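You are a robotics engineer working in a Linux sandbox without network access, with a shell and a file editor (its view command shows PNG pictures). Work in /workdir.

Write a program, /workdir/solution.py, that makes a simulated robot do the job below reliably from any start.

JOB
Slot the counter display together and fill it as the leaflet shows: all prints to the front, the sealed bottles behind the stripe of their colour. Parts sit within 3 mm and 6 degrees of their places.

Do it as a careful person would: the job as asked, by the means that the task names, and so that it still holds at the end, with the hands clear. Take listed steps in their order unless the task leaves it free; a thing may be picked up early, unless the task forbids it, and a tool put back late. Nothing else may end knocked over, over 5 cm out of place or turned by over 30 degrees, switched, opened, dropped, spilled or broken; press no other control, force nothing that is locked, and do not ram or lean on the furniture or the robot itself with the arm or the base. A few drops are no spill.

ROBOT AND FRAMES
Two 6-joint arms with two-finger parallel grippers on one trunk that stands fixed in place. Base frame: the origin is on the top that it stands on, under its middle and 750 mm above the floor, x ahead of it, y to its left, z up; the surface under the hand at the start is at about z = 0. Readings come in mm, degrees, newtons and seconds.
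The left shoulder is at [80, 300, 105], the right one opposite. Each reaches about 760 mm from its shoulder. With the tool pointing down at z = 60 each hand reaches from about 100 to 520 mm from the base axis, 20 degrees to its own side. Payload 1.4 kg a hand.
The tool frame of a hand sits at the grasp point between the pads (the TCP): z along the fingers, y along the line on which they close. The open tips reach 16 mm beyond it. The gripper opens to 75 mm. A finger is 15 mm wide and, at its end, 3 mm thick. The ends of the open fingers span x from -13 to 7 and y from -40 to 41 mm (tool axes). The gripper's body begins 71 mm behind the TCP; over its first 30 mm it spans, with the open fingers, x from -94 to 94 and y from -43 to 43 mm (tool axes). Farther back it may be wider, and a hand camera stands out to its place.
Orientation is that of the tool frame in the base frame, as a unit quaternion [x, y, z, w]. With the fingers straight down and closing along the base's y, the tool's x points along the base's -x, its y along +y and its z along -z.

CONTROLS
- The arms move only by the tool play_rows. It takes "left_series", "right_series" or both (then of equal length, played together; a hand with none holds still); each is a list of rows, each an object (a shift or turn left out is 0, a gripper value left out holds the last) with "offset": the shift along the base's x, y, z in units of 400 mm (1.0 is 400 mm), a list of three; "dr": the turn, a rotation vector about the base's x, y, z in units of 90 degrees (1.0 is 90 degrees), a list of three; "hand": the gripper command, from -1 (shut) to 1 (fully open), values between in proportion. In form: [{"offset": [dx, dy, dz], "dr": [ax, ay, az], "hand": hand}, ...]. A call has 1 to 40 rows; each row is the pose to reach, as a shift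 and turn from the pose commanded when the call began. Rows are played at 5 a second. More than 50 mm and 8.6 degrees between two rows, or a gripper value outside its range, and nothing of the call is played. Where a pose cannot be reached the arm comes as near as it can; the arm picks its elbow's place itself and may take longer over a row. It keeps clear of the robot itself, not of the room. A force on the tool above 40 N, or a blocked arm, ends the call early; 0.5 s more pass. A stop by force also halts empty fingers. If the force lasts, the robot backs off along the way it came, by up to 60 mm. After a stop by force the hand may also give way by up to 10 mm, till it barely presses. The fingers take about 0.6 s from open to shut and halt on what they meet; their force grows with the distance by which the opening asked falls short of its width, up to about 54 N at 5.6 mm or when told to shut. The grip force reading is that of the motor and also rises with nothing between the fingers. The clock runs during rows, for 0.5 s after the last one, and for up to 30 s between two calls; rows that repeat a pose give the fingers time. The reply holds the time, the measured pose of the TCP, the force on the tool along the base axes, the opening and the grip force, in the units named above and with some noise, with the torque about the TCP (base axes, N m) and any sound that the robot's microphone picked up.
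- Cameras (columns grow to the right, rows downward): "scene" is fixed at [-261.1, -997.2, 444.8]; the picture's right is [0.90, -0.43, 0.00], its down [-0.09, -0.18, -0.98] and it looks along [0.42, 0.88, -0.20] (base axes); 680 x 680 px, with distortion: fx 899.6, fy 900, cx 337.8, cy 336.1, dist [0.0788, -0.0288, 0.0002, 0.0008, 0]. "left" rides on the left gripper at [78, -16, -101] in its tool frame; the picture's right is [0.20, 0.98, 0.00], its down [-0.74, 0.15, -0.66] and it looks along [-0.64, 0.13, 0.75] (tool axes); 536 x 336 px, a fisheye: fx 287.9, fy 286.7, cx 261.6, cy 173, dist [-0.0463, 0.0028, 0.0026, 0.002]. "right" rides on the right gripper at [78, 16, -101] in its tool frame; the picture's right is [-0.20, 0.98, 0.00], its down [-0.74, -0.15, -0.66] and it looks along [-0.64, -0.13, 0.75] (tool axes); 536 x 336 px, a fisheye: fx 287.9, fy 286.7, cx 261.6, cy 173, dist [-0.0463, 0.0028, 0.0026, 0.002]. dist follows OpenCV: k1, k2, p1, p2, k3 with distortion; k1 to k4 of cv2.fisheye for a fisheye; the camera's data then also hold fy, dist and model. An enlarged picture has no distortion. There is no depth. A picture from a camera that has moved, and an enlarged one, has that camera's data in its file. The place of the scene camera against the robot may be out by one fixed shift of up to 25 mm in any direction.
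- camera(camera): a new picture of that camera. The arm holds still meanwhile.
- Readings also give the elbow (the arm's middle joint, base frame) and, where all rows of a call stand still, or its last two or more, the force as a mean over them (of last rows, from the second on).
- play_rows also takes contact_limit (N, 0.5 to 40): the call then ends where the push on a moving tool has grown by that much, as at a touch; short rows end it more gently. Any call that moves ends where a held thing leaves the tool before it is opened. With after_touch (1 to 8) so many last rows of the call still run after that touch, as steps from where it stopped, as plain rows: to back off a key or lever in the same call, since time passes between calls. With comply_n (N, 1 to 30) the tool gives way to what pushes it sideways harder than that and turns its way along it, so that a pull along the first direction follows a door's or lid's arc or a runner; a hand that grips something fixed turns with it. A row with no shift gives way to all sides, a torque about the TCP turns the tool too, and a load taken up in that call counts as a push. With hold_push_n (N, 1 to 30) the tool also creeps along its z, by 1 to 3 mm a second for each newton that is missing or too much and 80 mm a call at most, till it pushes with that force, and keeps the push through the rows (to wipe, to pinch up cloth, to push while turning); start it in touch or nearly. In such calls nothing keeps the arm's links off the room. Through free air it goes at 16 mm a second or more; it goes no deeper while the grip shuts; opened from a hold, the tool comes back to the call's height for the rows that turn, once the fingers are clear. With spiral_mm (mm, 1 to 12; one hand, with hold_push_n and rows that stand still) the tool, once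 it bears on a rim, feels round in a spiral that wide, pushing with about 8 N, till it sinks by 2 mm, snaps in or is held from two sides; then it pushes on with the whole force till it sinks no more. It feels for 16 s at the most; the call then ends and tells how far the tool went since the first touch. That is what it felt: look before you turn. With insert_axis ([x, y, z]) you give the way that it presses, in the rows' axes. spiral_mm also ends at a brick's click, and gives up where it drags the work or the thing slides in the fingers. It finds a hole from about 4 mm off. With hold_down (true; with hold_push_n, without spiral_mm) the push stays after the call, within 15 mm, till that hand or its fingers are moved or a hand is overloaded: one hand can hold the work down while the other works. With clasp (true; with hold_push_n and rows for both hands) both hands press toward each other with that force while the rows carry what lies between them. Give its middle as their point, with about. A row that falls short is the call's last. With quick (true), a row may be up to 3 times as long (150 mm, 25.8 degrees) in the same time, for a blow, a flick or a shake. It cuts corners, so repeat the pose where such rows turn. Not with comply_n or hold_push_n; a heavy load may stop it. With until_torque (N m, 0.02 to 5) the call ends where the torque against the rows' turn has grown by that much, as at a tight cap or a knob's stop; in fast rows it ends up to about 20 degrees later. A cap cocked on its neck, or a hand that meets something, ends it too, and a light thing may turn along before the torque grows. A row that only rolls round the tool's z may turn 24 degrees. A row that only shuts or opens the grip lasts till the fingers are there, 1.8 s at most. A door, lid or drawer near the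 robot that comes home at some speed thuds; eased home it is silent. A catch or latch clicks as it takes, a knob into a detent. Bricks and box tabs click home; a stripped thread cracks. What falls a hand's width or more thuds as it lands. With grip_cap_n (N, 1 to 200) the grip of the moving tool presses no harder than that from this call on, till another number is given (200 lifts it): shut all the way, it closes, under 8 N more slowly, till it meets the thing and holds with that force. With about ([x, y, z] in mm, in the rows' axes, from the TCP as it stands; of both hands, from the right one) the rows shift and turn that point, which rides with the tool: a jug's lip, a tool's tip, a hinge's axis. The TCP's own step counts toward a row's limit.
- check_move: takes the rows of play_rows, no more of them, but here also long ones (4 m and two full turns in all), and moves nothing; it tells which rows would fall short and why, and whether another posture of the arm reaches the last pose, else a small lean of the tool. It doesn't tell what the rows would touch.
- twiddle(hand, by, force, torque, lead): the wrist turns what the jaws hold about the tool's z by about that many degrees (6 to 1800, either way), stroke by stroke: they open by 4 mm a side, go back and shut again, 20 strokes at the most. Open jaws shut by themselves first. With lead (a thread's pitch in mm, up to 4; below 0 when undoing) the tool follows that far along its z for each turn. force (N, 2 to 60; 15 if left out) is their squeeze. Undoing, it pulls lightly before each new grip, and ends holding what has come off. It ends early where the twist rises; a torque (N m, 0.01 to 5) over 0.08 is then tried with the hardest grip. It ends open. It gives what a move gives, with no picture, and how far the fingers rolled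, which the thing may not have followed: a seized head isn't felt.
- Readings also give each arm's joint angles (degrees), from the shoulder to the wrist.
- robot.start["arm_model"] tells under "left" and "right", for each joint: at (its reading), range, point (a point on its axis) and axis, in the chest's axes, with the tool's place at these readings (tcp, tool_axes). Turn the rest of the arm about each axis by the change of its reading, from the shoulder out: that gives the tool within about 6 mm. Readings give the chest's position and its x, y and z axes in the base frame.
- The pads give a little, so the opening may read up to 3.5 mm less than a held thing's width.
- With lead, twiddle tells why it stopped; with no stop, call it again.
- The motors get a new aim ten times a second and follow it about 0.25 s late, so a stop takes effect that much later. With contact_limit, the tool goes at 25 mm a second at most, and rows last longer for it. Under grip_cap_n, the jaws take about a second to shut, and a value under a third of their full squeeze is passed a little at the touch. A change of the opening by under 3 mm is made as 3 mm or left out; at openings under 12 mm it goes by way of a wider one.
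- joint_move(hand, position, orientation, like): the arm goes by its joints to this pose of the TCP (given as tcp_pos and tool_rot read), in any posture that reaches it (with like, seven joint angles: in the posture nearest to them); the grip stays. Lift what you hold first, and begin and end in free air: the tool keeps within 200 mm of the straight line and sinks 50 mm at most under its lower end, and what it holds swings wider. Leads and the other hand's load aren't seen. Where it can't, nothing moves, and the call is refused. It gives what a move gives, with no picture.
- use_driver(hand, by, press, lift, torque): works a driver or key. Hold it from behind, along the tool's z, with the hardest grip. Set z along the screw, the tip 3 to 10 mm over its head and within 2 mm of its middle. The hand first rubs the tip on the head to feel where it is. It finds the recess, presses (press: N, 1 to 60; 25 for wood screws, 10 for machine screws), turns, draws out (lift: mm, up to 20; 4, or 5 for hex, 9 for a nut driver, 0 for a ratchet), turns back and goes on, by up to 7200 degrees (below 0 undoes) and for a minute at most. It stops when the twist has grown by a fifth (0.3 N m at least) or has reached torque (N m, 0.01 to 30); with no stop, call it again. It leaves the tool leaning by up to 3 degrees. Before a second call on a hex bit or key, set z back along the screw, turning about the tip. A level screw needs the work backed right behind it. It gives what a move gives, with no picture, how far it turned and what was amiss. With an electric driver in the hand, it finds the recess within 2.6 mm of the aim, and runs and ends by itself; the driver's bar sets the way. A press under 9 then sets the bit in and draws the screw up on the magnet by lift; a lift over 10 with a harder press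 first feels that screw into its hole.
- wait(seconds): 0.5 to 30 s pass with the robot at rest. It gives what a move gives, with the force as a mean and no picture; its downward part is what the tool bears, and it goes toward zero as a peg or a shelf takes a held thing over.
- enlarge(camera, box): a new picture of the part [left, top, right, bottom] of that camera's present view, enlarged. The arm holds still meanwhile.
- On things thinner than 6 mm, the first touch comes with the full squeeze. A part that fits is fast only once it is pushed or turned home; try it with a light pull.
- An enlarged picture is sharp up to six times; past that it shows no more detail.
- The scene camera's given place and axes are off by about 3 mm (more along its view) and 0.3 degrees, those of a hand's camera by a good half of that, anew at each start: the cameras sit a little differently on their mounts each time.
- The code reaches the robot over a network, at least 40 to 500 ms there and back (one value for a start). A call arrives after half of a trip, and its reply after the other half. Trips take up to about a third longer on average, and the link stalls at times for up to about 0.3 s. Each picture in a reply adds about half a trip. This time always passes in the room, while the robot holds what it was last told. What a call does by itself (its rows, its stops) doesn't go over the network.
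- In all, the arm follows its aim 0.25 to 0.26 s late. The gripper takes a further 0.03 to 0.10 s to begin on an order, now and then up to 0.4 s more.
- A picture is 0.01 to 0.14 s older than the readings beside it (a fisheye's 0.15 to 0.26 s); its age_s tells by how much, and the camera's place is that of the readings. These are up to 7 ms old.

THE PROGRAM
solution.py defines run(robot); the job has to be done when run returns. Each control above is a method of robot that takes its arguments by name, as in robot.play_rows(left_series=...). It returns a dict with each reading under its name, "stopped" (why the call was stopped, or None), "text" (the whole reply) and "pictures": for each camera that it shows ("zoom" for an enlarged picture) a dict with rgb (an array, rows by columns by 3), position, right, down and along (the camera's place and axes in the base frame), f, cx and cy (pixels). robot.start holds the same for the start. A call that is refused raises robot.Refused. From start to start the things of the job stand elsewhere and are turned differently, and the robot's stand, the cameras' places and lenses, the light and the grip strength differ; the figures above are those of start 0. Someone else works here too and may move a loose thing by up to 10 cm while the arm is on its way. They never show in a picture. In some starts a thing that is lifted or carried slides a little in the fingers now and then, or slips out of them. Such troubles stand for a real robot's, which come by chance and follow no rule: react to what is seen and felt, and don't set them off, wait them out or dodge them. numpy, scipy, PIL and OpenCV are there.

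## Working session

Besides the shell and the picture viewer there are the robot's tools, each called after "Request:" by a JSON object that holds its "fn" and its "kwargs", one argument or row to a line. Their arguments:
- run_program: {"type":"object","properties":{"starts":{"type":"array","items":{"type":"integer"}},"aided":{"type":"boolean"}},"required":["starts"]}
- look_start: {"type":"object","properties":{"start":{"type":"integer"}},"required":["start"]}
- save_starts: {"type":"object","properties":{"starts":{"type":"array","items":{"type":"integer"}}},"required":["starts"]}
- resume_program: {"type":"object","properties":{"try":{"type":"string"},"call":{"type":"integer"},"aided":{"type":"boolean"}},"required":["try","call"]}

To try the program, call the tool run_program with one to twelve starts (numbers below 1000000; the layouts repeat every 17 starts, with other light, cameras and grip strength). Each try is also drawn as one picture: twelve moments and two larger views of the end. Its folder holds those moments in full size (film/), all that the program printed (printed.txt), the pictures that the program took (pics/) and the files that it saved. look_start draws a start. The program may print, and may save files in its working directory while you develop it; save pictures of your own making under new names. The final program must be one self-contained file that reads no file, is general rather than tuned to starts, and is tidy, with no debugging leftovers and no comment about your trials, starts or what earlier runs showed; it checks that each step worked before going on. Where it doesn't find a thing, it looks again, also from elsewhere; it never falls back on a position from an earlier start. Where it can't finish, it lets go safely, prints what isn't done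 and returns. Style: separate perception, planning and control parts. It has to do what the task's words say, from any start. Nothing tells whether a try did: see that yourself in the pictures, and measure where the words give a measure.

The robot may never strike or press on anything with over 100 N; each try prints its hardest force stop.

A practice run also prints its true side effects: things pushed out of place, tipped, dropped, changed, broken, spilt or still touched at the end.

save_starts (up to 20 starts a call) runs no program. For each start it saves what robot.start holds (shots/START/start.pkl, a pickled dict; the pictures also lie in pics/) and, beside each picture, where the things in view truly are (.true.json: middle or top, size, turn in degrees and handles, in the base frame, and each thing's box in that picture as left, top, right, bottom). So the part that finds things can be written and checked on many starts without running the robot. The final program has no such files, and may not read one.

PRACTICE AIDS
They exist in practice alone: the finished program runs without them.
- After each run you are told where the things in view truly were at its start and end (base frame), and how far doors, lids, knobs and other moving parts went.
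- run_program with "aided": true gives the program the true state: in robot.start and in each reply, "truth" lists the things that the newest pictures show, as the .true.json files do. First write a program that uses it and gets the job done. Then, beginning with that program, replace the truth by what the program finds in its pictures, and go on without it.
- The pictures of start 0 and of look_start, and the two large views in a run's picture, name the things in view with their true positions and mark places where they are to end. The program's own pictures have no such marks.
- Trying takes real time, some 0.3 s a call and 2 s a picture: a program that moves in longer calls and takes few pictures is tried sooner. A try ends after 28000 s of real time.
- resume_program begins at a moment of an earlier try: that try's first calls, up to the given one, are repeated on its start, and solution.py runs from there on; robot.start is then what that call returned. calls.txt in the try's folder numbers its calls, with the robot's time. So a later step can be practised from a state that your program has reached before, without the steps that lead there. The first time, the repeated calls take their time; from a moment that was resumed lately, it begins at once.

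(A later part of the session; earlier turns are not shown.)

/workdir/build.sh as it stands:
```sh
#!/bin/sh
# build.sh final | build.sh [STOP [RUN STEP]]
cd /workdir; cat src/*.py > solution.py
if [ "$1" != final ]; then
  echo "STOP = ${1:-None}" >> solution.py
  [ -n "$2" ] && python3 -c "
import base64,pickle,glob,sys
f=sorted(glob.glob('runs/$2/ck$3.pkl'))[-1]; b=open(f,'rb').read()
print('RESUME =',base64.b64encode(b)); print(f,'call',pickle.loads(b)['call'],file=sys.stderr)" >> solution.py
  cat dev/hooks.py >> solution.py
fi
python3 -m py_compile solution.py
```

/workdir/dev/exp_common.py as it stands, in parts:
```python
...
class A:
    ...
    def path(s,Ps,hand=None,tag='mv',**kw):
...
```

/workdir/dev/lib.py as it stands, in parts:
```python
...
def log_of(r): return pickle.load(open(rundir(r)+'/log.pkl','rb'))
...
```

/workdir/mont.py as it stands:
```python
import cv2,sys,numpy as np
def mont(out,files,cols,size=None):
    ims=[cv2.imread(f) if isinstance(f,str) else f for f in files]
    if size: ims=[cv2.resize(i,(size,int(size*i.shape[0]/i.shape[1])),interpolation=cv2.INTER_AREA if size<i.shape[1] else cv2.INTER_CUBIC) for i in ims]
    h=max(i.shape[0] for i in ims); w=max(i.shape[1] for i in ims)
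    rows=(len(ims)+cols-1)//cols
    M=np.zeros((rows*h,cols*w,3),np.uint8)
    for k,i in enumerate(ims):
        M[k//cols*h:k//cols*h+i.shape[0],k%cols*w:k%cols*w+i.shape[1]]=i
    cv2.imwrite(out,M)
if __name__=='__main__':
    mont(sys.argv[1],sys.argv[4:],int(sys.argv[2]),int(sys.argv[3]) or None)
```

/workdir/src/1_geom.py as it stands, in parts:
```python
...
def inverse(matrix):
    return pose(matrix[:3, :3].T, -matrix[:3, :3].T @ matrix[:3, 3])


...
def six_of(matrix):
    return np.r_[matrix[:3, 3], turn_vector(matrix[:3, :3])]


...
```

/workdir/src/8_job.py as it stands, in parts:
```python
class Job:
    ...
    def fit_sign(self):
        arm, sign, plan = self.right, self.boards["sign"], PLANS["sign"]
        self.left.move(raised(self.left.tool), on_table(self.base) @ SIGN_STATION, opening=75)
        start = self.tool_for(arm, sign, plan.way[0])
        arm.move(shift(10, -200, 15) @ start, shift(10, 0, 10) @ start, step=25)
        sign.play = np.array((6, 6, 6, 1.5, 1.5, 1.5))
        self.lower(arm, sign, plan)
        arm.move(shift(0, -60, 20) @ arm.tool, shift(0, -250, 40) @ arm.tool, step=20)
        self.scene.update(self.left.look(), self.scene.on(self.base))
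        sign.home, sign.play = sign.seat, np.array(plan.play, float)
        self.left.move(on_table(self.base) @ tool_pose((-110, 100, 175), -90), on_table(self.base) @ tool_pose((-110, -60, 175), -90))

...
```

View /workdir/runs/016_start1/film.png

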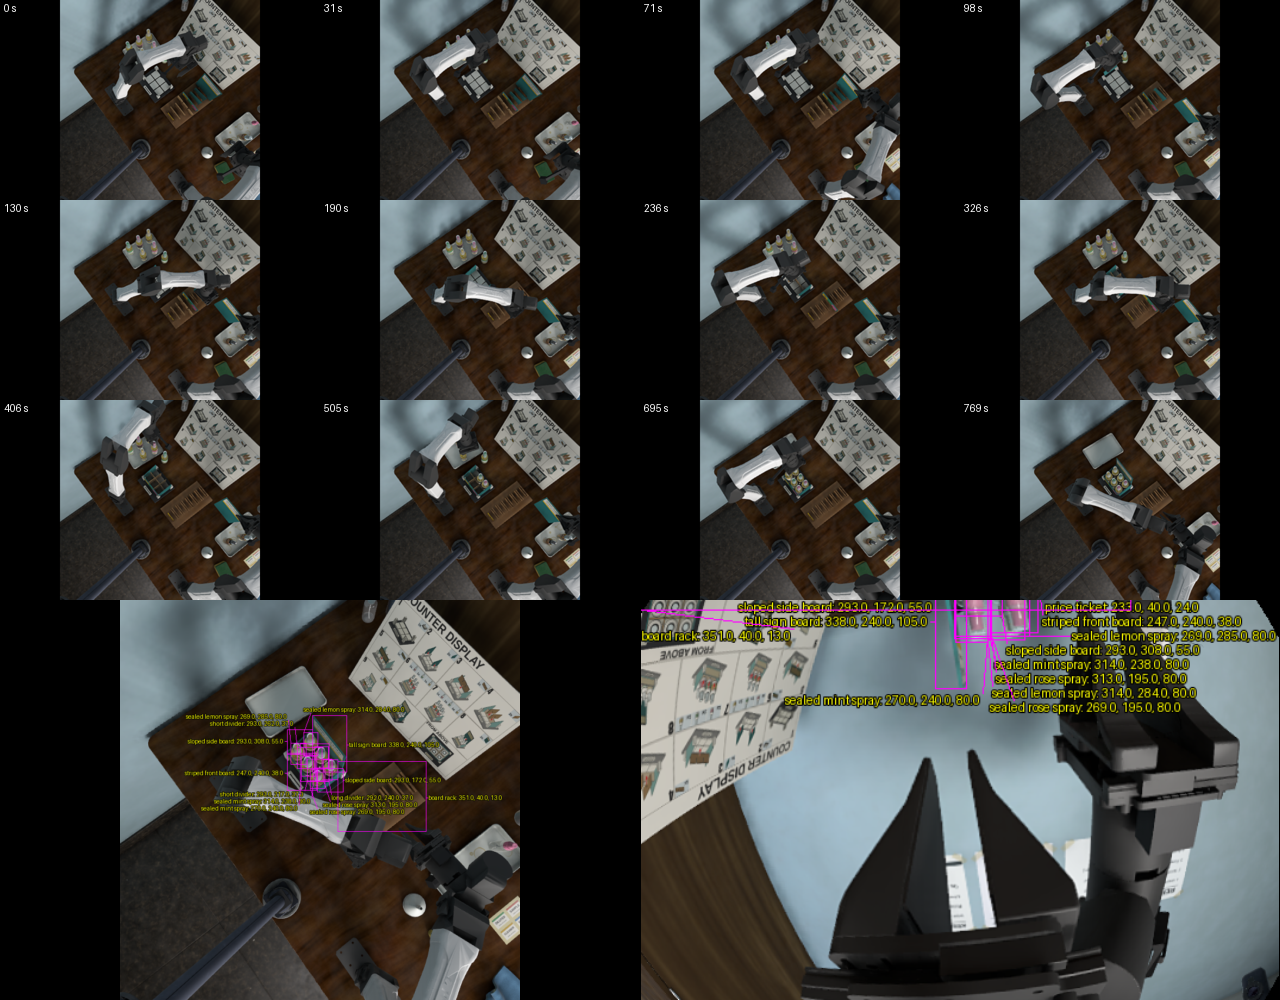

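```bash
cd /workdir && sed -i 's/shift(0, -250, 40) @ arm.tool, step=20)/shift(30, -390, 50) @ arm.tool, step=20)/' src/8_job.py && ./build.sh None 016_start1 13; sed -n '/STEP 8/,/STEP 9/p' runs/016_start1/trace.txt | cut -c1-170
```

```text
STEP 8 put the rose bottle into the back row call 232 t 375.2
  move 233 l [333. 358. 175.] miss [-0.5 -0.6 -0.5 -0.1 -0.5 -0.2] dq [ 0.  -0.5  0.7 -0.5 -0.1 -0.2] sag [-0.2 -0.1 -0.3  0.  -0.1 -0.3]
  move 235 l [371. 348. 171.] miss [-2.1 -0.3  1.4 -0.3 -0.  -0.2] dq [-0.1 -0.4  0.2  0.2 -0.2 -0.3] sag [-0.2 -0.1 -0.3  0.  -0.1 -0.3]
  move 237 l [230. 361. 187.] miss [-0.3  1.   2.   1.3 -2.5  0.1] dq [-0.1 -0.2 -0.4  0.2  0.3  0.2] sag [-0.2 -0.1 -0.3  0.  -0.1 -0.3]
    spots r0.57(399,406) m0.56(284,491) r0.53(349,486) l0.44(324,414) m0.41(409,324) l0.21(416,484) m0.15(299,534)
  bottles [('rose', [399.0, 407.0]), ('mint', [284.0, 492.0]), ('rose', [349.0, 487.0]), ('lemon', [324.0, 414.0]), ('mint', [409.0, 324.0]), ('lemon', [417.0, 484.0])]
  move 239 l [361. 396. 167.] miss [ 0.2  0.7  2.   0.4 -0.4  0.2] dq [ 0.  -0.4 -0.  -0.2  0.3  0.1] sag [-0.2 -0.1 -0.3  0.  -0.1 -0.3]
    spots r0.57(399,406)
  fit 240 rose bottle [398.8 406.3   2.8   0.2   0.1   0. ] rb 0.89
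    print 89.0 doubt 0.12 yaw 89.0
  move 241 l [398. 405. 157.] miss [-1.  -1.4  1.3 -0.3 -0.  -0.3] dq [ 0.  -0.2 -0.   0.2 -0.3 -0.3] sag [-0.2  0.1 -0.2  0.1 -0.3 -0.4]
  move 242 l [399. 405. 154.] miss [ 0.7 -1.6 -1.6 -0.4  0.2 -0.2] dq [ 0.1  0.4 -0.1  0.1 -0.3 -0. ] sag [-0.2  0.2 -0.2 -0.  -0.1 -0.2]
    spots r0.49(396,408)
  fit 243 rose bottle [397.6 408.8   2.5   0.2  -0.3  89. ] rb 0.74
    print 0.0 doubt 0.20 yaw 89.0
  move 244 l [397. 409. 127.] miss [-0.6  0.2 -4.4 -0.3  0.4  0. ] dq [-0.2  0.3  0.6 -0.4 -0.2 -0.1] sag [-0.2  0.2 -0.2 -0.  -0.1 -0.2]
  move 245 l [396. 409. 130.] miss [-1.3  0.1 -0.7 -0.3  0.3  0. ] dq [-0.2  0.1  0.1  0.2 -0.3 -0.2] sag [-0.1  0.  -0.6  0.2  0.1 -0.1]
    spots r0.53(397,408)
  fit 246 rose bottle [397.8 408.8   2.2   0.2  -0.3  89. ] rb 0.71
    print -0.5 doubt 0.23 yaw 88.5
  move 247 l [399. 409. 118.] miss [ 1.   0.4  1.3 -0.1 -0.1  0.2] dq [-0.1  0.2 -0.6  0.3 -0.2  0.1] sag [-0.1  0.  -0.6  0.2  0.1 -0.1]
  move 248 l [398. 409. 117.] miss [ 0.5  0.4 -0.  -0.3  0.   0.3] dq [-0.1  0.2 -0.2  0.1 -0.2  0.1] sag [-0.  -0.1 -0.3  0.1  0.2 -0.1]
  grip 249 l 18.7 [1.9 0.8 0.1]
  move 250 l [397. 408. 140.] miss [-1.3 -1.4 -0.8 -0.1  0.1 -0.1] dq [ 0.1 -0.3  0.6 -0.2 -0.   0. ] sag [-0.  -0.1 -0.3  0.1  0.2 -0.1]
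  move 251 l [290. 202. 241.] miss [-27.3  10.4  -4.3  -4.5 -10.1  -0.5] dq [ 0.5 -0.6  0.9  0.5  0.3  0.4] sag [-0.  -0.1 -0.3  0.1  0.2 -0.1]
  fit 252 base [292.9 239.2   0.8  -0.2   0.4  -0.6] base 0.78 lsb 0.89 rsb 0.73 ld 0.58 lsd 0.58 rsd 0.57 fb 0.07 rb 0.70
    print 1.0 doubt 0.43 yaw 0.1
    at [ -7.3  -0.7 104.6  -7.9  -0.2 111.8] rot [ -3.4 -10.5   0.3] hand [  1.2   1.3 113.8  -0.5  -7.1  -0.8] F [-0.2  2.1  0. ]
  move 253 l [311. 199. 211.] miss [-6.7  2.9  0.9 -1.3 -4.1  0.2] dq [ 0.3  0.1 -0.4  0.2  0.5  0.4] sag [-0.  -0.1 -0.3  0.1  0.2 -0.1]
  move 254 l [310. 200. 207.] miss [-7.6  3.7 -3.2 -1.3 -3.4 -0.2] dq [ 0.1  0.   0.7 -0.4  0.2 -0.1] sag [-0.2 -0.2  0.  -0.  -0.2 -0.4]
  move 255 l [308. 200. 210.] miss [-9.3  3.5 -0.5 -1.5 -3.3 -0.3] dq [ 0.1  0.1 -0.   0.5  0.  -0.1] sag [-0.2 -0.2 -0.4  0.2 -0.3 -0.4]
  fit 256 base [294.4 238.5   0.1  -0.1  -0.4  -0.6] base 0.83 lsb 0.80 rsb 0.84 ld 0.60 lsd 0.21 rsd 0.17 fb 0.00 rb 0.75
    print -1.0 doubt 0.24 yaw -2.0
    at [-3.1  2.1 75.4 -3.1  1.2 76.9] rot [-1.8 -2.2 -1.4] hand [  0.8   0.9 113.7  -0.1  -7.4   0.2] F [-0.8  0.3 -3.4]
  move 257 l [309. 197. 210.] miss [-6.1  2.3  0.2 -1.4 -2.7 -0.2] dq [-0.  -0.1 -0.   0.1 -0.2 -0.1] sag [-0.2 -0.2 -0.4  0.2 -0.3 -0.4]
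  fit 258 base [295.  239.4  -0.6   0.   -0.8  -0.5] base 0.78 lsb 0.76 rsb 0.83 ld 0.63 lsd 0.19 rsd 0.19 fb 0.00 rb 0.74
    print 0.0 doubt 0.24 yaw -0.9
    at [-0.9 -1.  75.8 -0.9 -1.3 77.4] rot [-1.6 -2.3 -0.4] hand [  0.7   0.9 113.6  -0.1  -7.5   0.2] F [-0.6  1.8 -2.8]
  move 259 l [310. 196. 209.] miss [-4.7  1.3  0.5 -1.5 -2.5 -0.1] dq [-0.1 -0.1 -0.  -0.1 -0.4 -0. ] sag [-0.2 -0.2 -0.4  0.2 -0.3 -0.4]
  move 260 l [309. 197. 209.] miss [-5.6  2.3  0.6 -1.3 -2.2 -0.1] dq [-0.1 -0.1 -0.1  0.2 -0.2 -0. ] sag [-0.2 -0.1 -0.4  0.2 -0.  -0.3]
  move 261 l [309. 197. 209.] miss [-5.4  2.3  0.3 -1.3 -2.1 -0.1] dq [-0.1 -0.  -0.1  0.2 -0.2 -0. ] sag [-0.2 -0.1 -0.3  0.1  0.1 -0.3]
  fit 262 base [295.3 239.7  -0.7   0.1  -0.9  -0.5] base 0.73 lsb 0.73 rsb 0.88 ld 0.64 lsd 0.20 rsd 0.22 fb 0.00 rb 0.75
    print 0.0 doubt 0.23 yaw -0.7
    at [-1.2 -0.4 75.5 -1.2 -0.5 76.9] rot [-1.3 -2.2 -0.2] hand [  0.7   0.8 113.6   0.   -7.4   0.2] F [-1.7  0.7 -1.5]
  move 263 l [314. 196. 195.] miss [-1.2  0.9  0.3 -0.1 -0.2 -0.1] dq [-0.1 -0.5  0.4 -0.1 -0.  -0.2] sag [-0.2 -0.1 -0.3  0.1  0.1 -0.3]
  fit 264 base [295.5 239.8  -0.8   0.   -1.   -0.5] base 0.80 lsb 0.74 rsb 0.85 ld 0.69 lsd 0.26 rsd 0.20 fb 0.00 rb 0.76
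    print 0.0 doubt 0.23 yaw -0.7
    at [-0.6  0.9 62.7 -0.6  0.7 62.7] rot [-0.1 -0.  -0.3] hand [  0.8   0.7 113.5   0.1  -7.4   0.2] F [0.  0.6 1.8]
  move 265 l [316. 196. 178.] miss [ 0.8  0.6 -0.9  0.1  0.2 -0. ] dq [-0.2  0.4 -0.2  0.1 -0.  -0.2] sag [-0.2 -0.1 -0.3  0.1  0.1 -0.3]
  move 266 l [315. 195. 178.] miss [ 0.3 -0.6 -1.   0.1  0.2  0.1] dq [ 0.   0.3 -0.1  0.1 -0.   0.1] sag [-0.1 -0.3 -0.2  0.   0.1 -0.2]
  fit 267 base [295.4 238.9  -0.3  -0.   -1.2  -0.5] base 0.70 lsb 0.49 rsb 0.85 ld 0.72 lsd 0.29 rsd 0.20 fb 0.00 rb 0.76
    print 0.0 doubt 0.23 yaw -0.5
    at [ 0.3  0.2 44.4  0.3  0.2 44.1] rot [0.1 0.4 0.1] hand [  0.8   0.7 113.4   0.1  -7.4   0.2] F [3.3 0.5 1.1]
  move 268 l [314. 194. 166.] miss [-0.8 -0.3  0.1 -0.1  0.2 -0. ] dq [ 0.1  0.1 -0.1  0.3 -0.1  0. ] sag [-0.1 -0.3 -0.2  0.   0.1 -0.2]
  fit 269 base [295.1 239.   -0.2  -0.1  -0.9  -0.5] base 0.67 lsb 0.12 rsb 0.83 ld 0.26 lsd 0.50 rsd 0.23 fb 0.00 rb 0.70
    print 0.0 doubt 0.23 yaw -0.6
    at [-1.3 -0.5 32.1 -1.3 -0.5 32.2] rot [ 0.  -0.1 -0.1] hand [  0.9   0.7 113.4   0.2  -7.4   0.2] F [ 3.6 -1.7  2. ]
  move 270 l [315. 194. 131.] miss [-0.7 -0.4  2.5 -0.1 -0.2  0.2] dq [ 0.1 -0.2 -0.4  0.4  0.   0.2] sag [-0.1 -0.3 -0.2  0.   0.1 -0.2]
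  fit 271 base [294.6 238.6   0.5  -0.1  -0.7  -0.5] base 0.64 lsb 0.00 rsb 0.82 ld 0.46 lsd 0.61 rsd 0.29 fb 0.15 rb 0.48
    print 14.5 doubt 0.89 yaw 14.0
    at [ 0.2  0.1 -3.1  0.2  0.2 -2.9] rot [ 0.  -0.4  0. ] hand [  1.    0.7 113.4   0.2  -7.3   0.2] F [ 3.7 -1.8  4.9]
  move 272 l [314. 195. 135.] miss [-1.2  0.4  0.5  0.1 -0.2 -0.1] dq [ 0.1 -0.4  0.3 -0.   0.1 -0.1] sag [-0.1 -0.3 -0.2  0.   0.1 -0.2]
  grip 273 l 30.4 [-0.3 -0.3 -0.4]
  move 274 l [313. 196. 178.] miss [-1.8  0.5  1.4 -0.2 -0.3  0.1] dq [ 0.  -0.8  0.5 -0.1 -0.   0. ] sag [-0.1 -0.3 -0.2  0.   0.1 -0.2]
  fit 275 base [294.5 238.7  -0.2  -0.1  -1.2  -0.5] base 0.62 lsb 0.00 rsb 0.85 ld 0.44 lsd 0.56 rsd 0.39 fb 0.00 rb 0.62
    print 25.0 doubt 0.91 yaw 24.3
STEP 9 put the mint bottle into the back row call 275 t 445.2runs/016_start1/ck13.pkl call 441
```

Request:
{"fn": "resume_program", "kwargs": {
  "try": "016_start1",
  "call": 441
}}

```text
start 1: the program ran to its end; ended at 803 s after 58 calls; force stops 0; side effects: none; picture: runs/017_start1/film.png
truly, at the start (base frame, mm): price ticket middle [234.0, 40.0, 24.0], turned -90.0 degrees; short divider middle [266.0, 40.0, 33.0], turned -90.0 degrees; short divider middle [300.0, 40.0, 33.0], turned -90.0 degrees; long divider middle [335.0, 40.0, 33.0], turned -90.0 degrees; striped front board middle [369.0, 40.0, 34.0], turned -90.0 degrees; sloped side board middle [403.0, 40.0, 51.0], turned -90.0 degrees; sloped side board middle [437.0, 40.0, 51.0], turned -90.0 degrees; tall sign board middle [474.0, 40.0, 101.0], turned -90.0 degrees; sealed lemon spray middle [413.0, 478.0, 64.0], turned -5.0 degrees; sealed mint spray middle [282.0, 489.0, 64.0], turned 45.0 degrees; sealed rose spray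 middle [396.0, 405.0, 64.0], turned 89.0 degrees; sealed lemon spray middle [322.0, 411.0, 64.0], turned -25.0 degrees; sealed mint spray middle [411.0, 326.0, 60.0], turned 114.0 degrees; sealed rose spray middle [348.0, 483.0, 64.0], turned -115.0 degrees; dust cap middle [395.0, -248.0, 112.0], turned 40.0 degrees; black spray button middle [395.0, -248.0, 113.0], slid to -0.0 (shut 0.0, open 6.0)
truly, at the end (base frame, mm): price ticket middle [220.0, 240.0, 28.0], turned -90.0 degrees; short divider middle [293.0, 217.0, 37.0], turned 0.0 degrees; short divider middle [293.0, 262.0, 37.0], turned 0.0 degrees; long divider middle [292.0, 240.0, 37.0], turned -90.0 degrees; striped front board middle [247.0, 240.0, 38.0], turned -90.0 degrees; sloped side board middle [293.0, 308.0, 55.0], turned 0.0 degrees; sloped side board middle [293.0, 172.0, 55.0], turned 0.0 degrees; tall sign board middle [337.0, 240.0, 105.0], turned -90.0 degrees; sealed lemon spray middle [269.0, 285.0, 80.0], turned 0.0 degrees; sealed mint spray middle [314.0, 238.0, 80.0], turned 0.0 degrees; sealed rose spray middle [314.0, 195.0, 80.0], turned 0.0 degrees; sealed lemon spray middle [314.0, 284.0, 80.0], turned -2.0 degrees; sealed mint spray middle [270.0, 240.0, 80.0], turned 179.0 degrees; sealed rose spray middle [269.0, 195.0, 80.0], turned -180.0 degrees; display base middle [283.0, 240.0, 26.0], turned -90.0 degrees; dust cap middle [395.0, -248.0, 112.0], turned 40.0 degrees
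truly, parts that move: black spray button slides from 0 (shut) to 6 (open) mm: -0 at the start, -0 to -0 on the way, -0 at the end
```

```bash
cd /workdir && sed -n '/STEP 15/,$p' runs/017_start1/trace.txt | cut -c1-190; sed -n '/STEP 14/,/STEP 15/p' runs/017_start1/trace.txt | grep "at \[" | cut -c1-150; ls runs/017_start1 runs/017_start1/film
```

```text
STEP 15 fit the price ticket call 471 t 762.0
  move 472 l [234.  39. 173.] miss [ 1.   0.9  2.8 -3.6 -2.5 -0.1] dq [-0.2 -0.1 -0.6  0.5  0.  -0.4] sag [-0.4 -0.1 -0.5  0.1 -0.2 -0.5]
  move 473 l [234.  35. 110.] miss [ 2.3 -2.8  5.1 -0.9 -0.2  0. ] dq [-0.2  0.  -1.4  0.5 -0.3 -0.2] sag [-0.4 -0.1 -0.5  0.1 -0.2 -0.5]
  fit 474 rack [349.6  35.2   3.7  -0.9  -0.4  -0.5] rack 0.58 pt 0.80
  move 475 l [233.  34.  64.] miss [ 2.6 -2.1  4.5 -0.9 -0.2  0.1] dq [-0.3 -0.4 -0.7  0.2 -0.3 -0.3] sag [-0.4 -0.1 -0.5  0.1 -0.2 -0.5]
  move 476 l [231.  35.  60.] miss [ 0.6 -0.9  0.  -0.3  0.1 -0.1] dq [-0.1  0.1 -0.2 -0.  -0.2 -0.2] sag [-0.2  0.1 -0.1  0.  -0.  -0.3]
  fit 477 rack [349.6  34.7   3.4  -1.   -0.4  -0.5] rack 0.58 pt 0.66
  move 478 l [232.  34.  49.] miss [ 1.  -1.5  0.6 -0.4  0.2 -0.1] dq [-0.1  0.1 -0.4  0.  -0.2 -0.3] sag [-0.2  0.1 -0.1  0.  -0.  -0.3]
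  move 479 l [232.  35.  49.] miss [ 1.  -0.6  0.6 -0.1  0.1 -0.1] dq [-0.1  0.1 -0.3  0.1 -0.2 -0.3] sag [-0.1  0.   0.1  0.   0.1 -0.2]
  move 480 l [231.  35.  49.] miss [ 0.1 -0.8  0.3 -0.1  0.1 -0.1] dq [-0.   0.1 -0.2  0.1 -0.2 -0.2] sag [-0.  -0.   0.3 -0.1  0.2  0. ]
  grip 481 l 0.8 [ 1.8 -1.9  1.2]
  move 482 l [230.  36.  72.] miss [-0.3  0.6 -4.5  0.7  0.3  0.1] dq [-0.   0.8  0.1 -0.   0.   0.1] sag [-0.  -0.   0.3 -0.1  0.2  0. ]
  move 483 l [211. 243.  73.] miss [-0.6 -0.9 -1.1  0.3  0.   0.2] dq [ 0.5  0.4  0.1 -0.1  0.3  0.7] sag [-0.  -0.   0.3 -0.1  0.2  0. ]
  fit 484 base [292.3 239.8  -0.9   0.9   0.8  -0.2] base 0.67 lsb 0.67 rsb 0.00 ld 0.00 lsd 0.64 rsd 0.05 fb 0.87 sign 0.66 pt 0.72
    at [-3.7 -8.4 23.8 -3.7 -8.8 23.8] rot [ 5.  -0.  -0.5] hand [-0.1  1.3 37.5 -0.1  0.  -0.1] F [-0.5 -0.4  1.9]
  move 485 l [215. 239.  68.] miss [-1.8 -0.  -2.1  0.3  0.2  0.5] dq [ 0.4  0.2  0.4 -0.2  0.1  0.8] sag [-0.  -0.   0.3 -0.1  0.2  0. ]
  move 486 l [215. 240.  69.] miss [-1.4  0.9 -1.   0.3  0.2  0.3] dq [ 0.1 -0.   0.3  0.   0.1  0.4] sag [-0.2 -0.2  0.   0.1  0.1 -0.5]
  fit 487 base [292.9 238.8   1.1   0.4  -0.3  -0.4] base 0.88 lsb 0.00 rsb 0.00 ld 0.00 lsd 0.66 rsd 0.42 fb 0.89 sign 0.00 pt 0.66
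    at [-0.8 -5.1 19.3 -0.8 -4.8 18.7] rot [3.1 0.7 0.3] hand [-0.1  1.1 37.2  0.1  0.  -0.1] F [-0.6 -1.1 -2.6]
  move 488 l [220. 238.  61.] miss [-0.1 -1.1 -0.1 -0.   0.1  0.1] dq [ 0.2  0.2 -0.1 -0.  -0.   0.2] sag [-0.2 -0.2  0.   0.1  0.1 -0.5]
  move 489 l [220. 238.  61.] miss [-0.1 -1.   0.  -0.   0.1  0.1] dq [ 0.2  0.1 -0.1  0.  -0.1  0.2] sag [-0.4 -0.3  0.1  0.1  0.1 -0.6]
  move 490 l [220. 239.  62.] miss [ 0.1 -0.3  0.4 -0.2 -0.   0.2] dq [-0.  -0.1 -0.   0.  -0.1  0. ] sag [-0.5 -0.4  0.2  0.1  0.2 -0.7]
  fit 491 base [292.9 239.1   1.3   0.4  -0.6  -0.4] base 0.90 lsb 0.00 rsb 0.00 ld 0.00 lsd 0.68 rsd 0.00 fb 0.92 sign 0.00 pt 0.45
    at [ 0.9  0.7 12.4  0.9  0.7 12.4] rot [ 4.2 -0.1  0. ] hand [-0.1  1.  37.1  0.2  0.1 -0.1] F [ 0.5 -1.6 -0.3]
  move 492 l [220. 239.  49.] miss [ 0.7 -0.2  1.6 -0.1  0.3 -0. ] dq [-0.2  0.3 -0.6  0.5 -0.2 -0.2] sag [-0.5 -0.4  0.2  0.1  0.2 -0.7]
  fit 493 base [293.1 238.9   1.5   0.4  -0.8  -0.5] base 0.83 lsb 0.00 rsb 0.00 ld 0.00 lsd 0.61 rsd 0.00 fb 0.92 sign 0.00 pt 0.32
    at [ 0.6  0.6 -0.   0.6  0.5 -0. ] rot [ 4.1 -0.  -0. ] hand [ 0.   1.  37.1  0.1  0.1 -0.1] F [ 0.8 -0.7  5.2]
  move 494 l [220. 239.  49.] miss [ 0.4  0.2  4.7 -0.2  0.1  0. ] dq [-0.3 -0.4 -0.9  1.2 -0.2 -0.2] sag [-0.5 -0.4  0.2  0.1  0.2 -0.7]
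  fit 495 base [292.9 238.5   1.4   0.4  -0.9  -0.5] base 0.80 lsb 0.00 rsb 0.00 ld 0.00 lsd 0.61 rsd 0.00 fb 0.92 sign 0.00 pt 0.30
    at [ 0.2  0.7 -0.2  0.2  0.7 -0. ] rot [ 4.5 -0.2 -0. ] hand [ 0.1  0.9 37.1  0.2  0.1 -0.1] F [ 2.9 -1.1  5.9]
  move 496 l [220. 239.  49.] miss [ 0.4  0.4  0.1 -0.   0.  -0.1] dq [-0.2 -0.  -0.   0.  -0.  -0.3] sag [-0.5 -0.4  0.2  0.1  0.2 -0.7]
  grip 497 l 12.9 [1.  1.7 0.1]
  move 498 l [219. 239.  78.] miss [-0.4  0.5 -1.2  0.1  0.1 -0. ] dq [-0.1  0.   0.2 -0.1 -0.  -0.1] sag [-0.5 -0.4  0.2  0.1  0.2 -0.7]
  fit 499 base [292.8 239.4  -0.6   0.8   0.4  -0.2] base 0.82 lsb 0.60 rsb 0.00 ld 0.55 lsd 0.68 rsd 0.00 fb 0.84 sign 0.67 pt 0.58 rb 0.00 mb 0.03 rb 0.00 lb 0.46 mb 0.68 lb 0.65
END call 499 t 802.2 cpu 14.49554403
    at [ 4.4 22.3 63.4  4.4 22.1 65.9] rot [-0.3 -1.1 -0.1] hand [ 43.1   0.6 158.7 103.3  -0.2 147.3] F [-4.1 -5.7 -3.4]
    at [ 1.4 14.1 57.2  1.4 13.6 57.4] rot [-0.6 -0.1 -0.2] hand [ 43.    0.7 158.8 103.3  -0.3 147.3] F [-0.5  0.2 -2.7]
    at [ 1.1 14.6 60.7  1.1 13.9 60.8] rot [-0.1 -0.  -0.3] hand [  42.6    0.8  158.6 -103.1    0.  -147.5] F [-5.3 -6.5 -6.8]
    at [-1.7  4.3 48.  -1.7  5.1 47.9] rot [0.2 0.1 0.3] hand [ 42.6   0.8 158.6 103.1  -0.1 147.4] F [5.8 6.2 2. ]
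    at [ 0.3 -1.1 44.2  0.3 -1.7 44.5] rot [-0.2 -0.1 -0.2] hand [  42.6    0.1  158.7 -103.1    0.3 -147.3] F [2.2 3.7 0.7]
    at [ 0.3 -0.6 44.1  0.3 -0.8 44.5] rot [-0.2 -0.2 -0.1] hand [  42.7   -0.1  158.8 -103.     0.4 -147.3] F [0.7 2.4 0.8]
    at [-2.5 -1.8 31.4 -2.5 -2.  29.9] rot [-0.3  0.6 -0.1] hand [  42.4   -0.8  158.8 -102.8    0.6 -147.1] F [2.  2.9 0.9]
    at [-2.3 -1.8  6.9 -2.4 -2.   4.5] rot [ 0.1  1.1 -0.1] hand [  42.4   -1.   158.8 -102.7    0.6 -147. ] F [ 0.2 -0.4  2.1]
runs/017_start1:
calls.txt
ck14.pkl
ck15.pkl
film
film.png
log.pkl
pics
printed.txt
solution.py
trace.txt

runs/017_start1/film:
00_375s.png
01_396s.png
02_441s.png
03_466s.png
04_492s.png
05_549s.png
06_579s.png
07_644s.png
08_678s.png
09_715s.png
10_797s.png
11_803s.png
```

View /workdir/runs/017_start1/film.png

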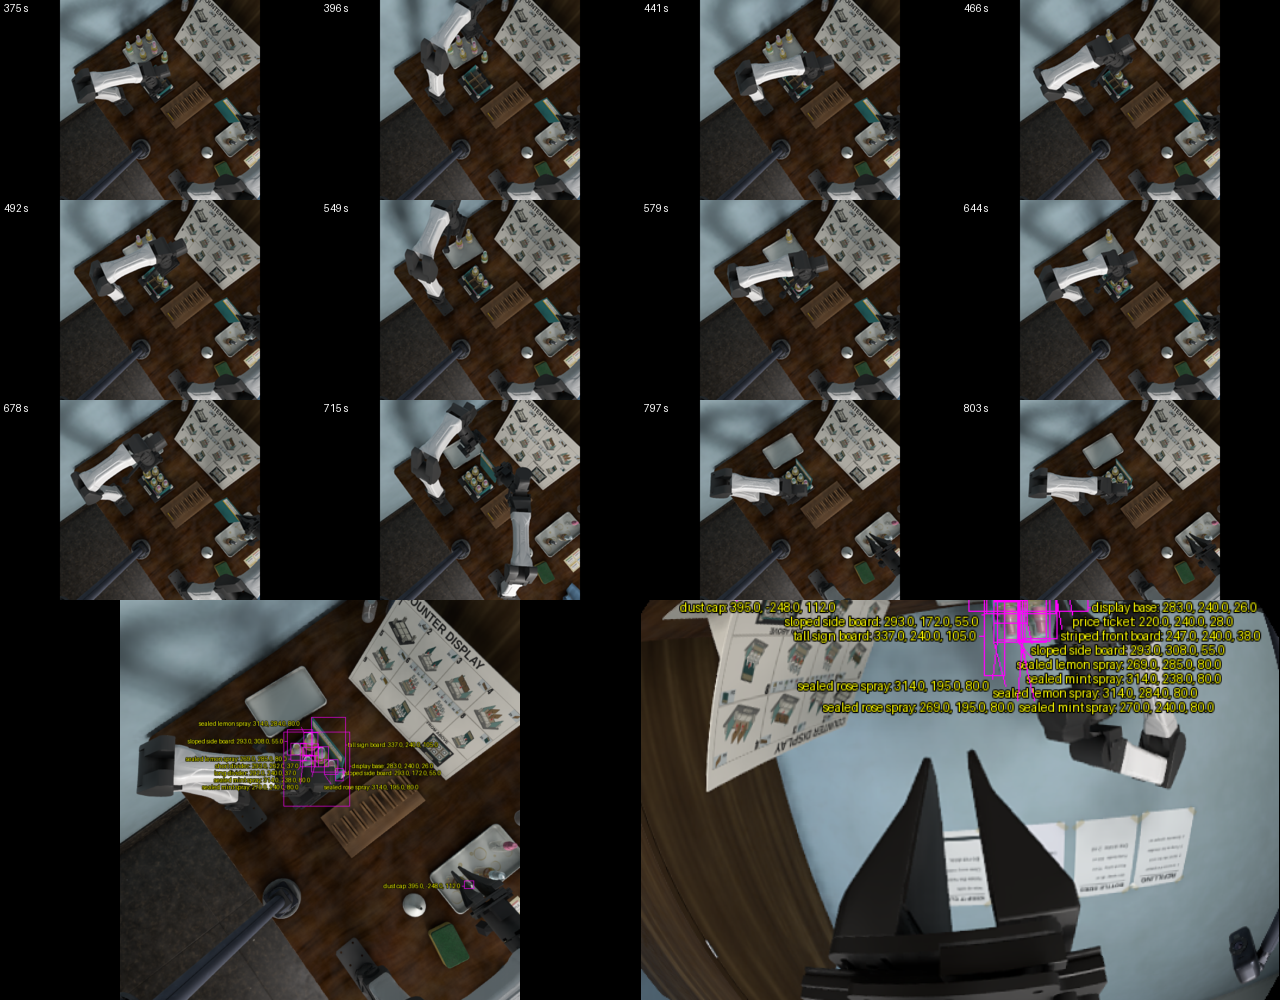

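```bash
cd /workdir && ls v | head -80 | tr '\n' ' '; echo; python3 - <<'E'
import json,glob
f=sorted(glob.glob('shots/0/pics/*.true.json'))
print(f); d=json.load(open(f[0])); print(json.dumps(d)[:900])
E
cd dev && OMP_NUM_THREADS=1 python3 - <<'E'
from lib import *
L=log_of('017_start1')
for e in L:
    if e[0]=='fit' and e[1] in (466,495,499):
        A=e[2]['after']; B=A[0]['pose']
        for s in A[1:]:
            print(e[1],s['name'],six_of(inverse(B)@s['pose']), round(e[3].get(s['name']),2))
E
```

```text
a.png b.png f0.png f1.png f2.png f7.png labels.pkl m.png m0.png m1.png m2.png 
['shots/0/pics/000_left.true.json', 'shots/0/pics/000_right.true.json', 'shots/0/pics/000_scene.true.json']
{"time_s": 0.0, "things": [{"name": "short divider", "centre": [266.0, 40.0, 33.0], "size": [86.0, 3.0, 50.0], "yaw": -90.0, "tilt": 3, "foot_top_z": [8.0, 58.0], "box": [10, -85, 45, -56]}, {"name": "short divider", "centre": [300.0, 40.0, 33.0], "size": [86.0, 3.0, 50.0], "yaw": -90.0, "tilt": 3, "foot_top_z": [8.0, 58.0], "box": [-14, -62, 49, -7]}, {"name": "long divider", "centre": [335.0, 40.0, 33.0], "size": [131.0, 3.0, 50.0], "yaw": -90.0, "tilt": 0, "foot_top_z": [8.0, 58.0], "box": [-31, -36, 66, 38]}, {"name": "striped front board", "centre": [369.0, 40.0, 34.0], "size": [129.0, 4.0, 52.0], "yaw": -90.0, "tilt": 0, "foot_top_z": [8.0, 60.0], "box": [-41, -1, 65, 81]}, {"name": "sloped side board", "centre": [403.0, 40.0, 51.0], "size": [84.0, 4.0, 85.0], "yaw": -90.0, "tilt": 0, "foot_top_z": [8.0, 93.0], "box": [-46, 47, 47, 110]}, {"name": "sloped side board", "centre": [43
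466 left side board [ 0.01 68.1  11.95 -0.07  0.06  0.05] 0.6
466 right side board [ -0. -68.  12.   0.  -0.  -0.] 0.24
466 long divider [  0.  -0.  12.   0.  -0. -90.] 0.0
466 left short divider [ 0.   22.5  12.    0.03  0.    0.  ] 0.27
466 right short divider [  0.  -22.5  12.   -0.   -0.   -0. ] 0.0
466 front board [-45.59  -0.1   12.12   0.45  -0.2  -89.95] 0.85
466 sign [ 43.59   2.36  17.66   0.93   0.75 -90.07] 0.73
495 left side board [-0. 68. 12. -0. -0. -0.] 0.0
495 right side board [  0. -68.  12.   0.   0.  -0.] 0.0
495 long divider [  0.   0.  12.  -0.   0. -90.] 0.0
495 left short divider [-0.   22.52 11.99 -0.21  0.01  0.01] 0.61
495 right short divider [  0.  -22.5  12.    0.    0.   -0. ] 0.0
495 front board [-45.59  -0.34  12.07  -0.23   0.43 -90.04] 0.92
495 sign [ 45.5  -0.   12.    0.    0.  -90. ] 0.0
495 price ticket [-70.27  -0.2   11.92   3.37  -3.64 -89.98] 0.3
499 left side board [ 0.03 68.17 12.02 -0.34  0.01  0.01] 0.6
499 right side board [  0. -68.  12.   0.   0.  -0.] 0.0
499 long divider [  0.     0.    12.    -0.02   0.03 -90.01] 0.55
499 left short divider [ 0.02 22.47 12.01  0.33  0.05  0.02] 0.68
499 right short divider [  0.  -22.5  12.    0.   -0.    0. ] 0.0
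499 front board [-45.53  -0.39  12.11   0.31  -0.06 -90.18] 0.84
499 sign [ 45.44  -0.    11.82   0.68  -0.86 -89.97] 0.67
499 price ticket [-71.11  -0.01  11.7    4.42  -4.77 -90.31] 0.58
499 rose bottle [ 21.5  -44.14  20.5    0.11  -0.27  -0.21] 0.0
499 mint bottle [20.53 -0.68 18.82  0.08 -0.    0.99] 0.68
499 rose bottle [-22.51 -44.09  20.9    0.07  -0.05   0.05] 0.0
499 lemon bottle [21.75 45.31 20.57  0.47 -0.27 -0.21] 0.65
499 mint bottle [-22.08  -0.7   20.48  -0.29  -0.06  -0.96] 0.68
499 lemon bottle [-22.86  44.05  21.15  -0.54  -0.75   0.15] 0.65
```

```bash
cd /workdir/dev && grep -n "fit" ../runs/017_start1/trace.txt | head -12 | cut -c1-150; OMP_NUM_THREADS=1 python3 lib.py 017_start1 1.0 462 466
```

```text
1:STEP 14 fit the sign call 441 t 705.4
4:  fit 444 base [289.6 243.2  -1.5   0.4   0.5  -0.7] base 0.60 lsb 0.50 rsb 0.77 ld 0.02 lsd 0.38 rsd 0.00 fb 0.46 sign 0.78
9:  fit 448 base [290.  243.1  -1.1   0.4   0.2  -0.6] base 0.75 lsb 0.41 rsb 0.67 ld 0.00 lsd 0.77 rsd 0.57 fb 0.86 sign 0.14
14:  fit 452 base [290.  243.2  -1.    0.4   0.2  -0.6] base 0.76 lsb 0.47 rsb 0.66 ld 0.00 lsd 0.84 rsd 0.02 fb 0.80 sign 0.79
17:  fit 454 base [289.7 243.5  -0.9   0.4   0.3  -0.8] base 0.79 lsb 0.46 rsb 0.82 ld 0.00 lsd 0.80 rsd 0.59 fb 0.86 sign 0.69
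22:  fit 458 base [289.8 243.4  -1.1   0.4   0.3  -0.7] base 0.81 lsb 0.42 rsb 0.38 ld 0.00 lsd 0.19 rsd 0.00 fb 0.62 sign 0.64
27:  fit 462 base [289.8 243.3  -1.1   0.5   0.3  -0.8] base 0.81 lsb 0.40 rsb 0.47 ld 0.00 lsd 0.50 rsd 0.00 fb 0.35 sign 0.55
30:  fit 464 base [289.8 243.4  -1.2   0.5   0.3  -0.8] base 0.79 lsb 0.53 rsb 0.38 ld 0.00 lsd 0.27 rsd 0.00 fb 0.81 sign 0.51
33:  fit 466 base [289.9 243.5  -1.    0.5   0.2  -0.7] base 0.75 lsb 0.60 rsb 0.24 ld 0.00 lsd 0.27 rsd 0.00 fb 0.85 sign 0.73
38:  fit 470 base [289.4 243.4  -1.2   0.5   0.3  -0.9] base 0.57 lsb 0.55 rsb 0.24 ld 0.00 lsd 0.03 rsd 0.00 fb 0.82 sign 0.60 rb 0.00 mb 0.00 rb 0.0
40:STEP 15 fit the price ticket call 471 t 762.0
43:  fit 474 rack [349.6  35.2   3.7  -0.9  -0.4  -0.5] rack 0.58 pt 0.80
```

View /workdir/v/a.png

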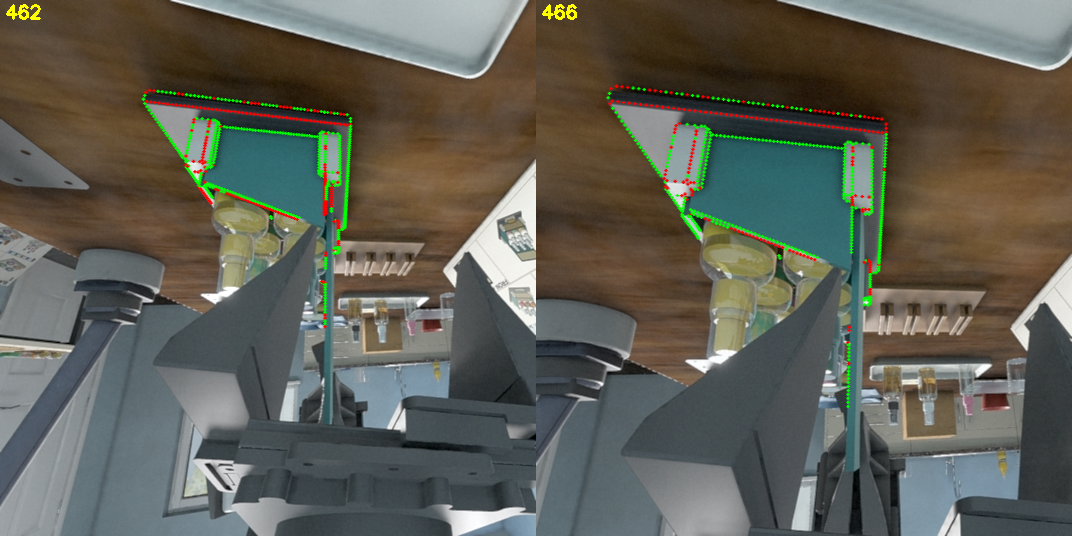

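```bash
cd /workdir && ls pics | head; ls runs | tr '\n' ' '; cd dev; OMP_NUM_THREADS=1 python3 - <<'E'
from lib import *
import glob
for r in sorted(glob.glob('/workdir/runs/00[0-4]_*')):
    print(r, [os.path.basename(f) for f in sorted(glob.glob(r+'/pics/*zoom*.png'))][:14])
E
```

```text
002_start1 003_start2 004_start2 005_start2 005_start4 006_start1 006_start4 006_start8 007_start0 008_start0 009_start0 009_start2 009_start5 009_start8 010_start1 010_start3 011_start0 011_start2 012_start0 012_start2 013_start0 013_start1 013_start3 013_start4 014_start0 014_start1 014_start8 015_start15 015_start5 015_start8 016_start1 017_start1 /workdir/runs/002_start1 []
/workdir/runs/003_start2 ['001_zoom.png', '002_zoom.png', '003_zoom.png', '004_zoom.png', '005_zoom.png', '006_zoom.png', '007_zoom.png', '008_zoom.png', '009_zoom.png', '010_zoom.png', '011_zoom.png', '013_zoom.png', '014_zoom.png', '015_zoom.png']
/workdir/runs/004_start2 ['006_zoom.png']
```

```bash
cd /workdir && python3 mont.py v/a.png 5 300 runs/003_start2/pics/0{01,02,03,04,05,06,07,08,09,10,11,13,14,15}_zoom.png runs/004_start2/pics/006_zoom.png
```

```text
(no output)
```

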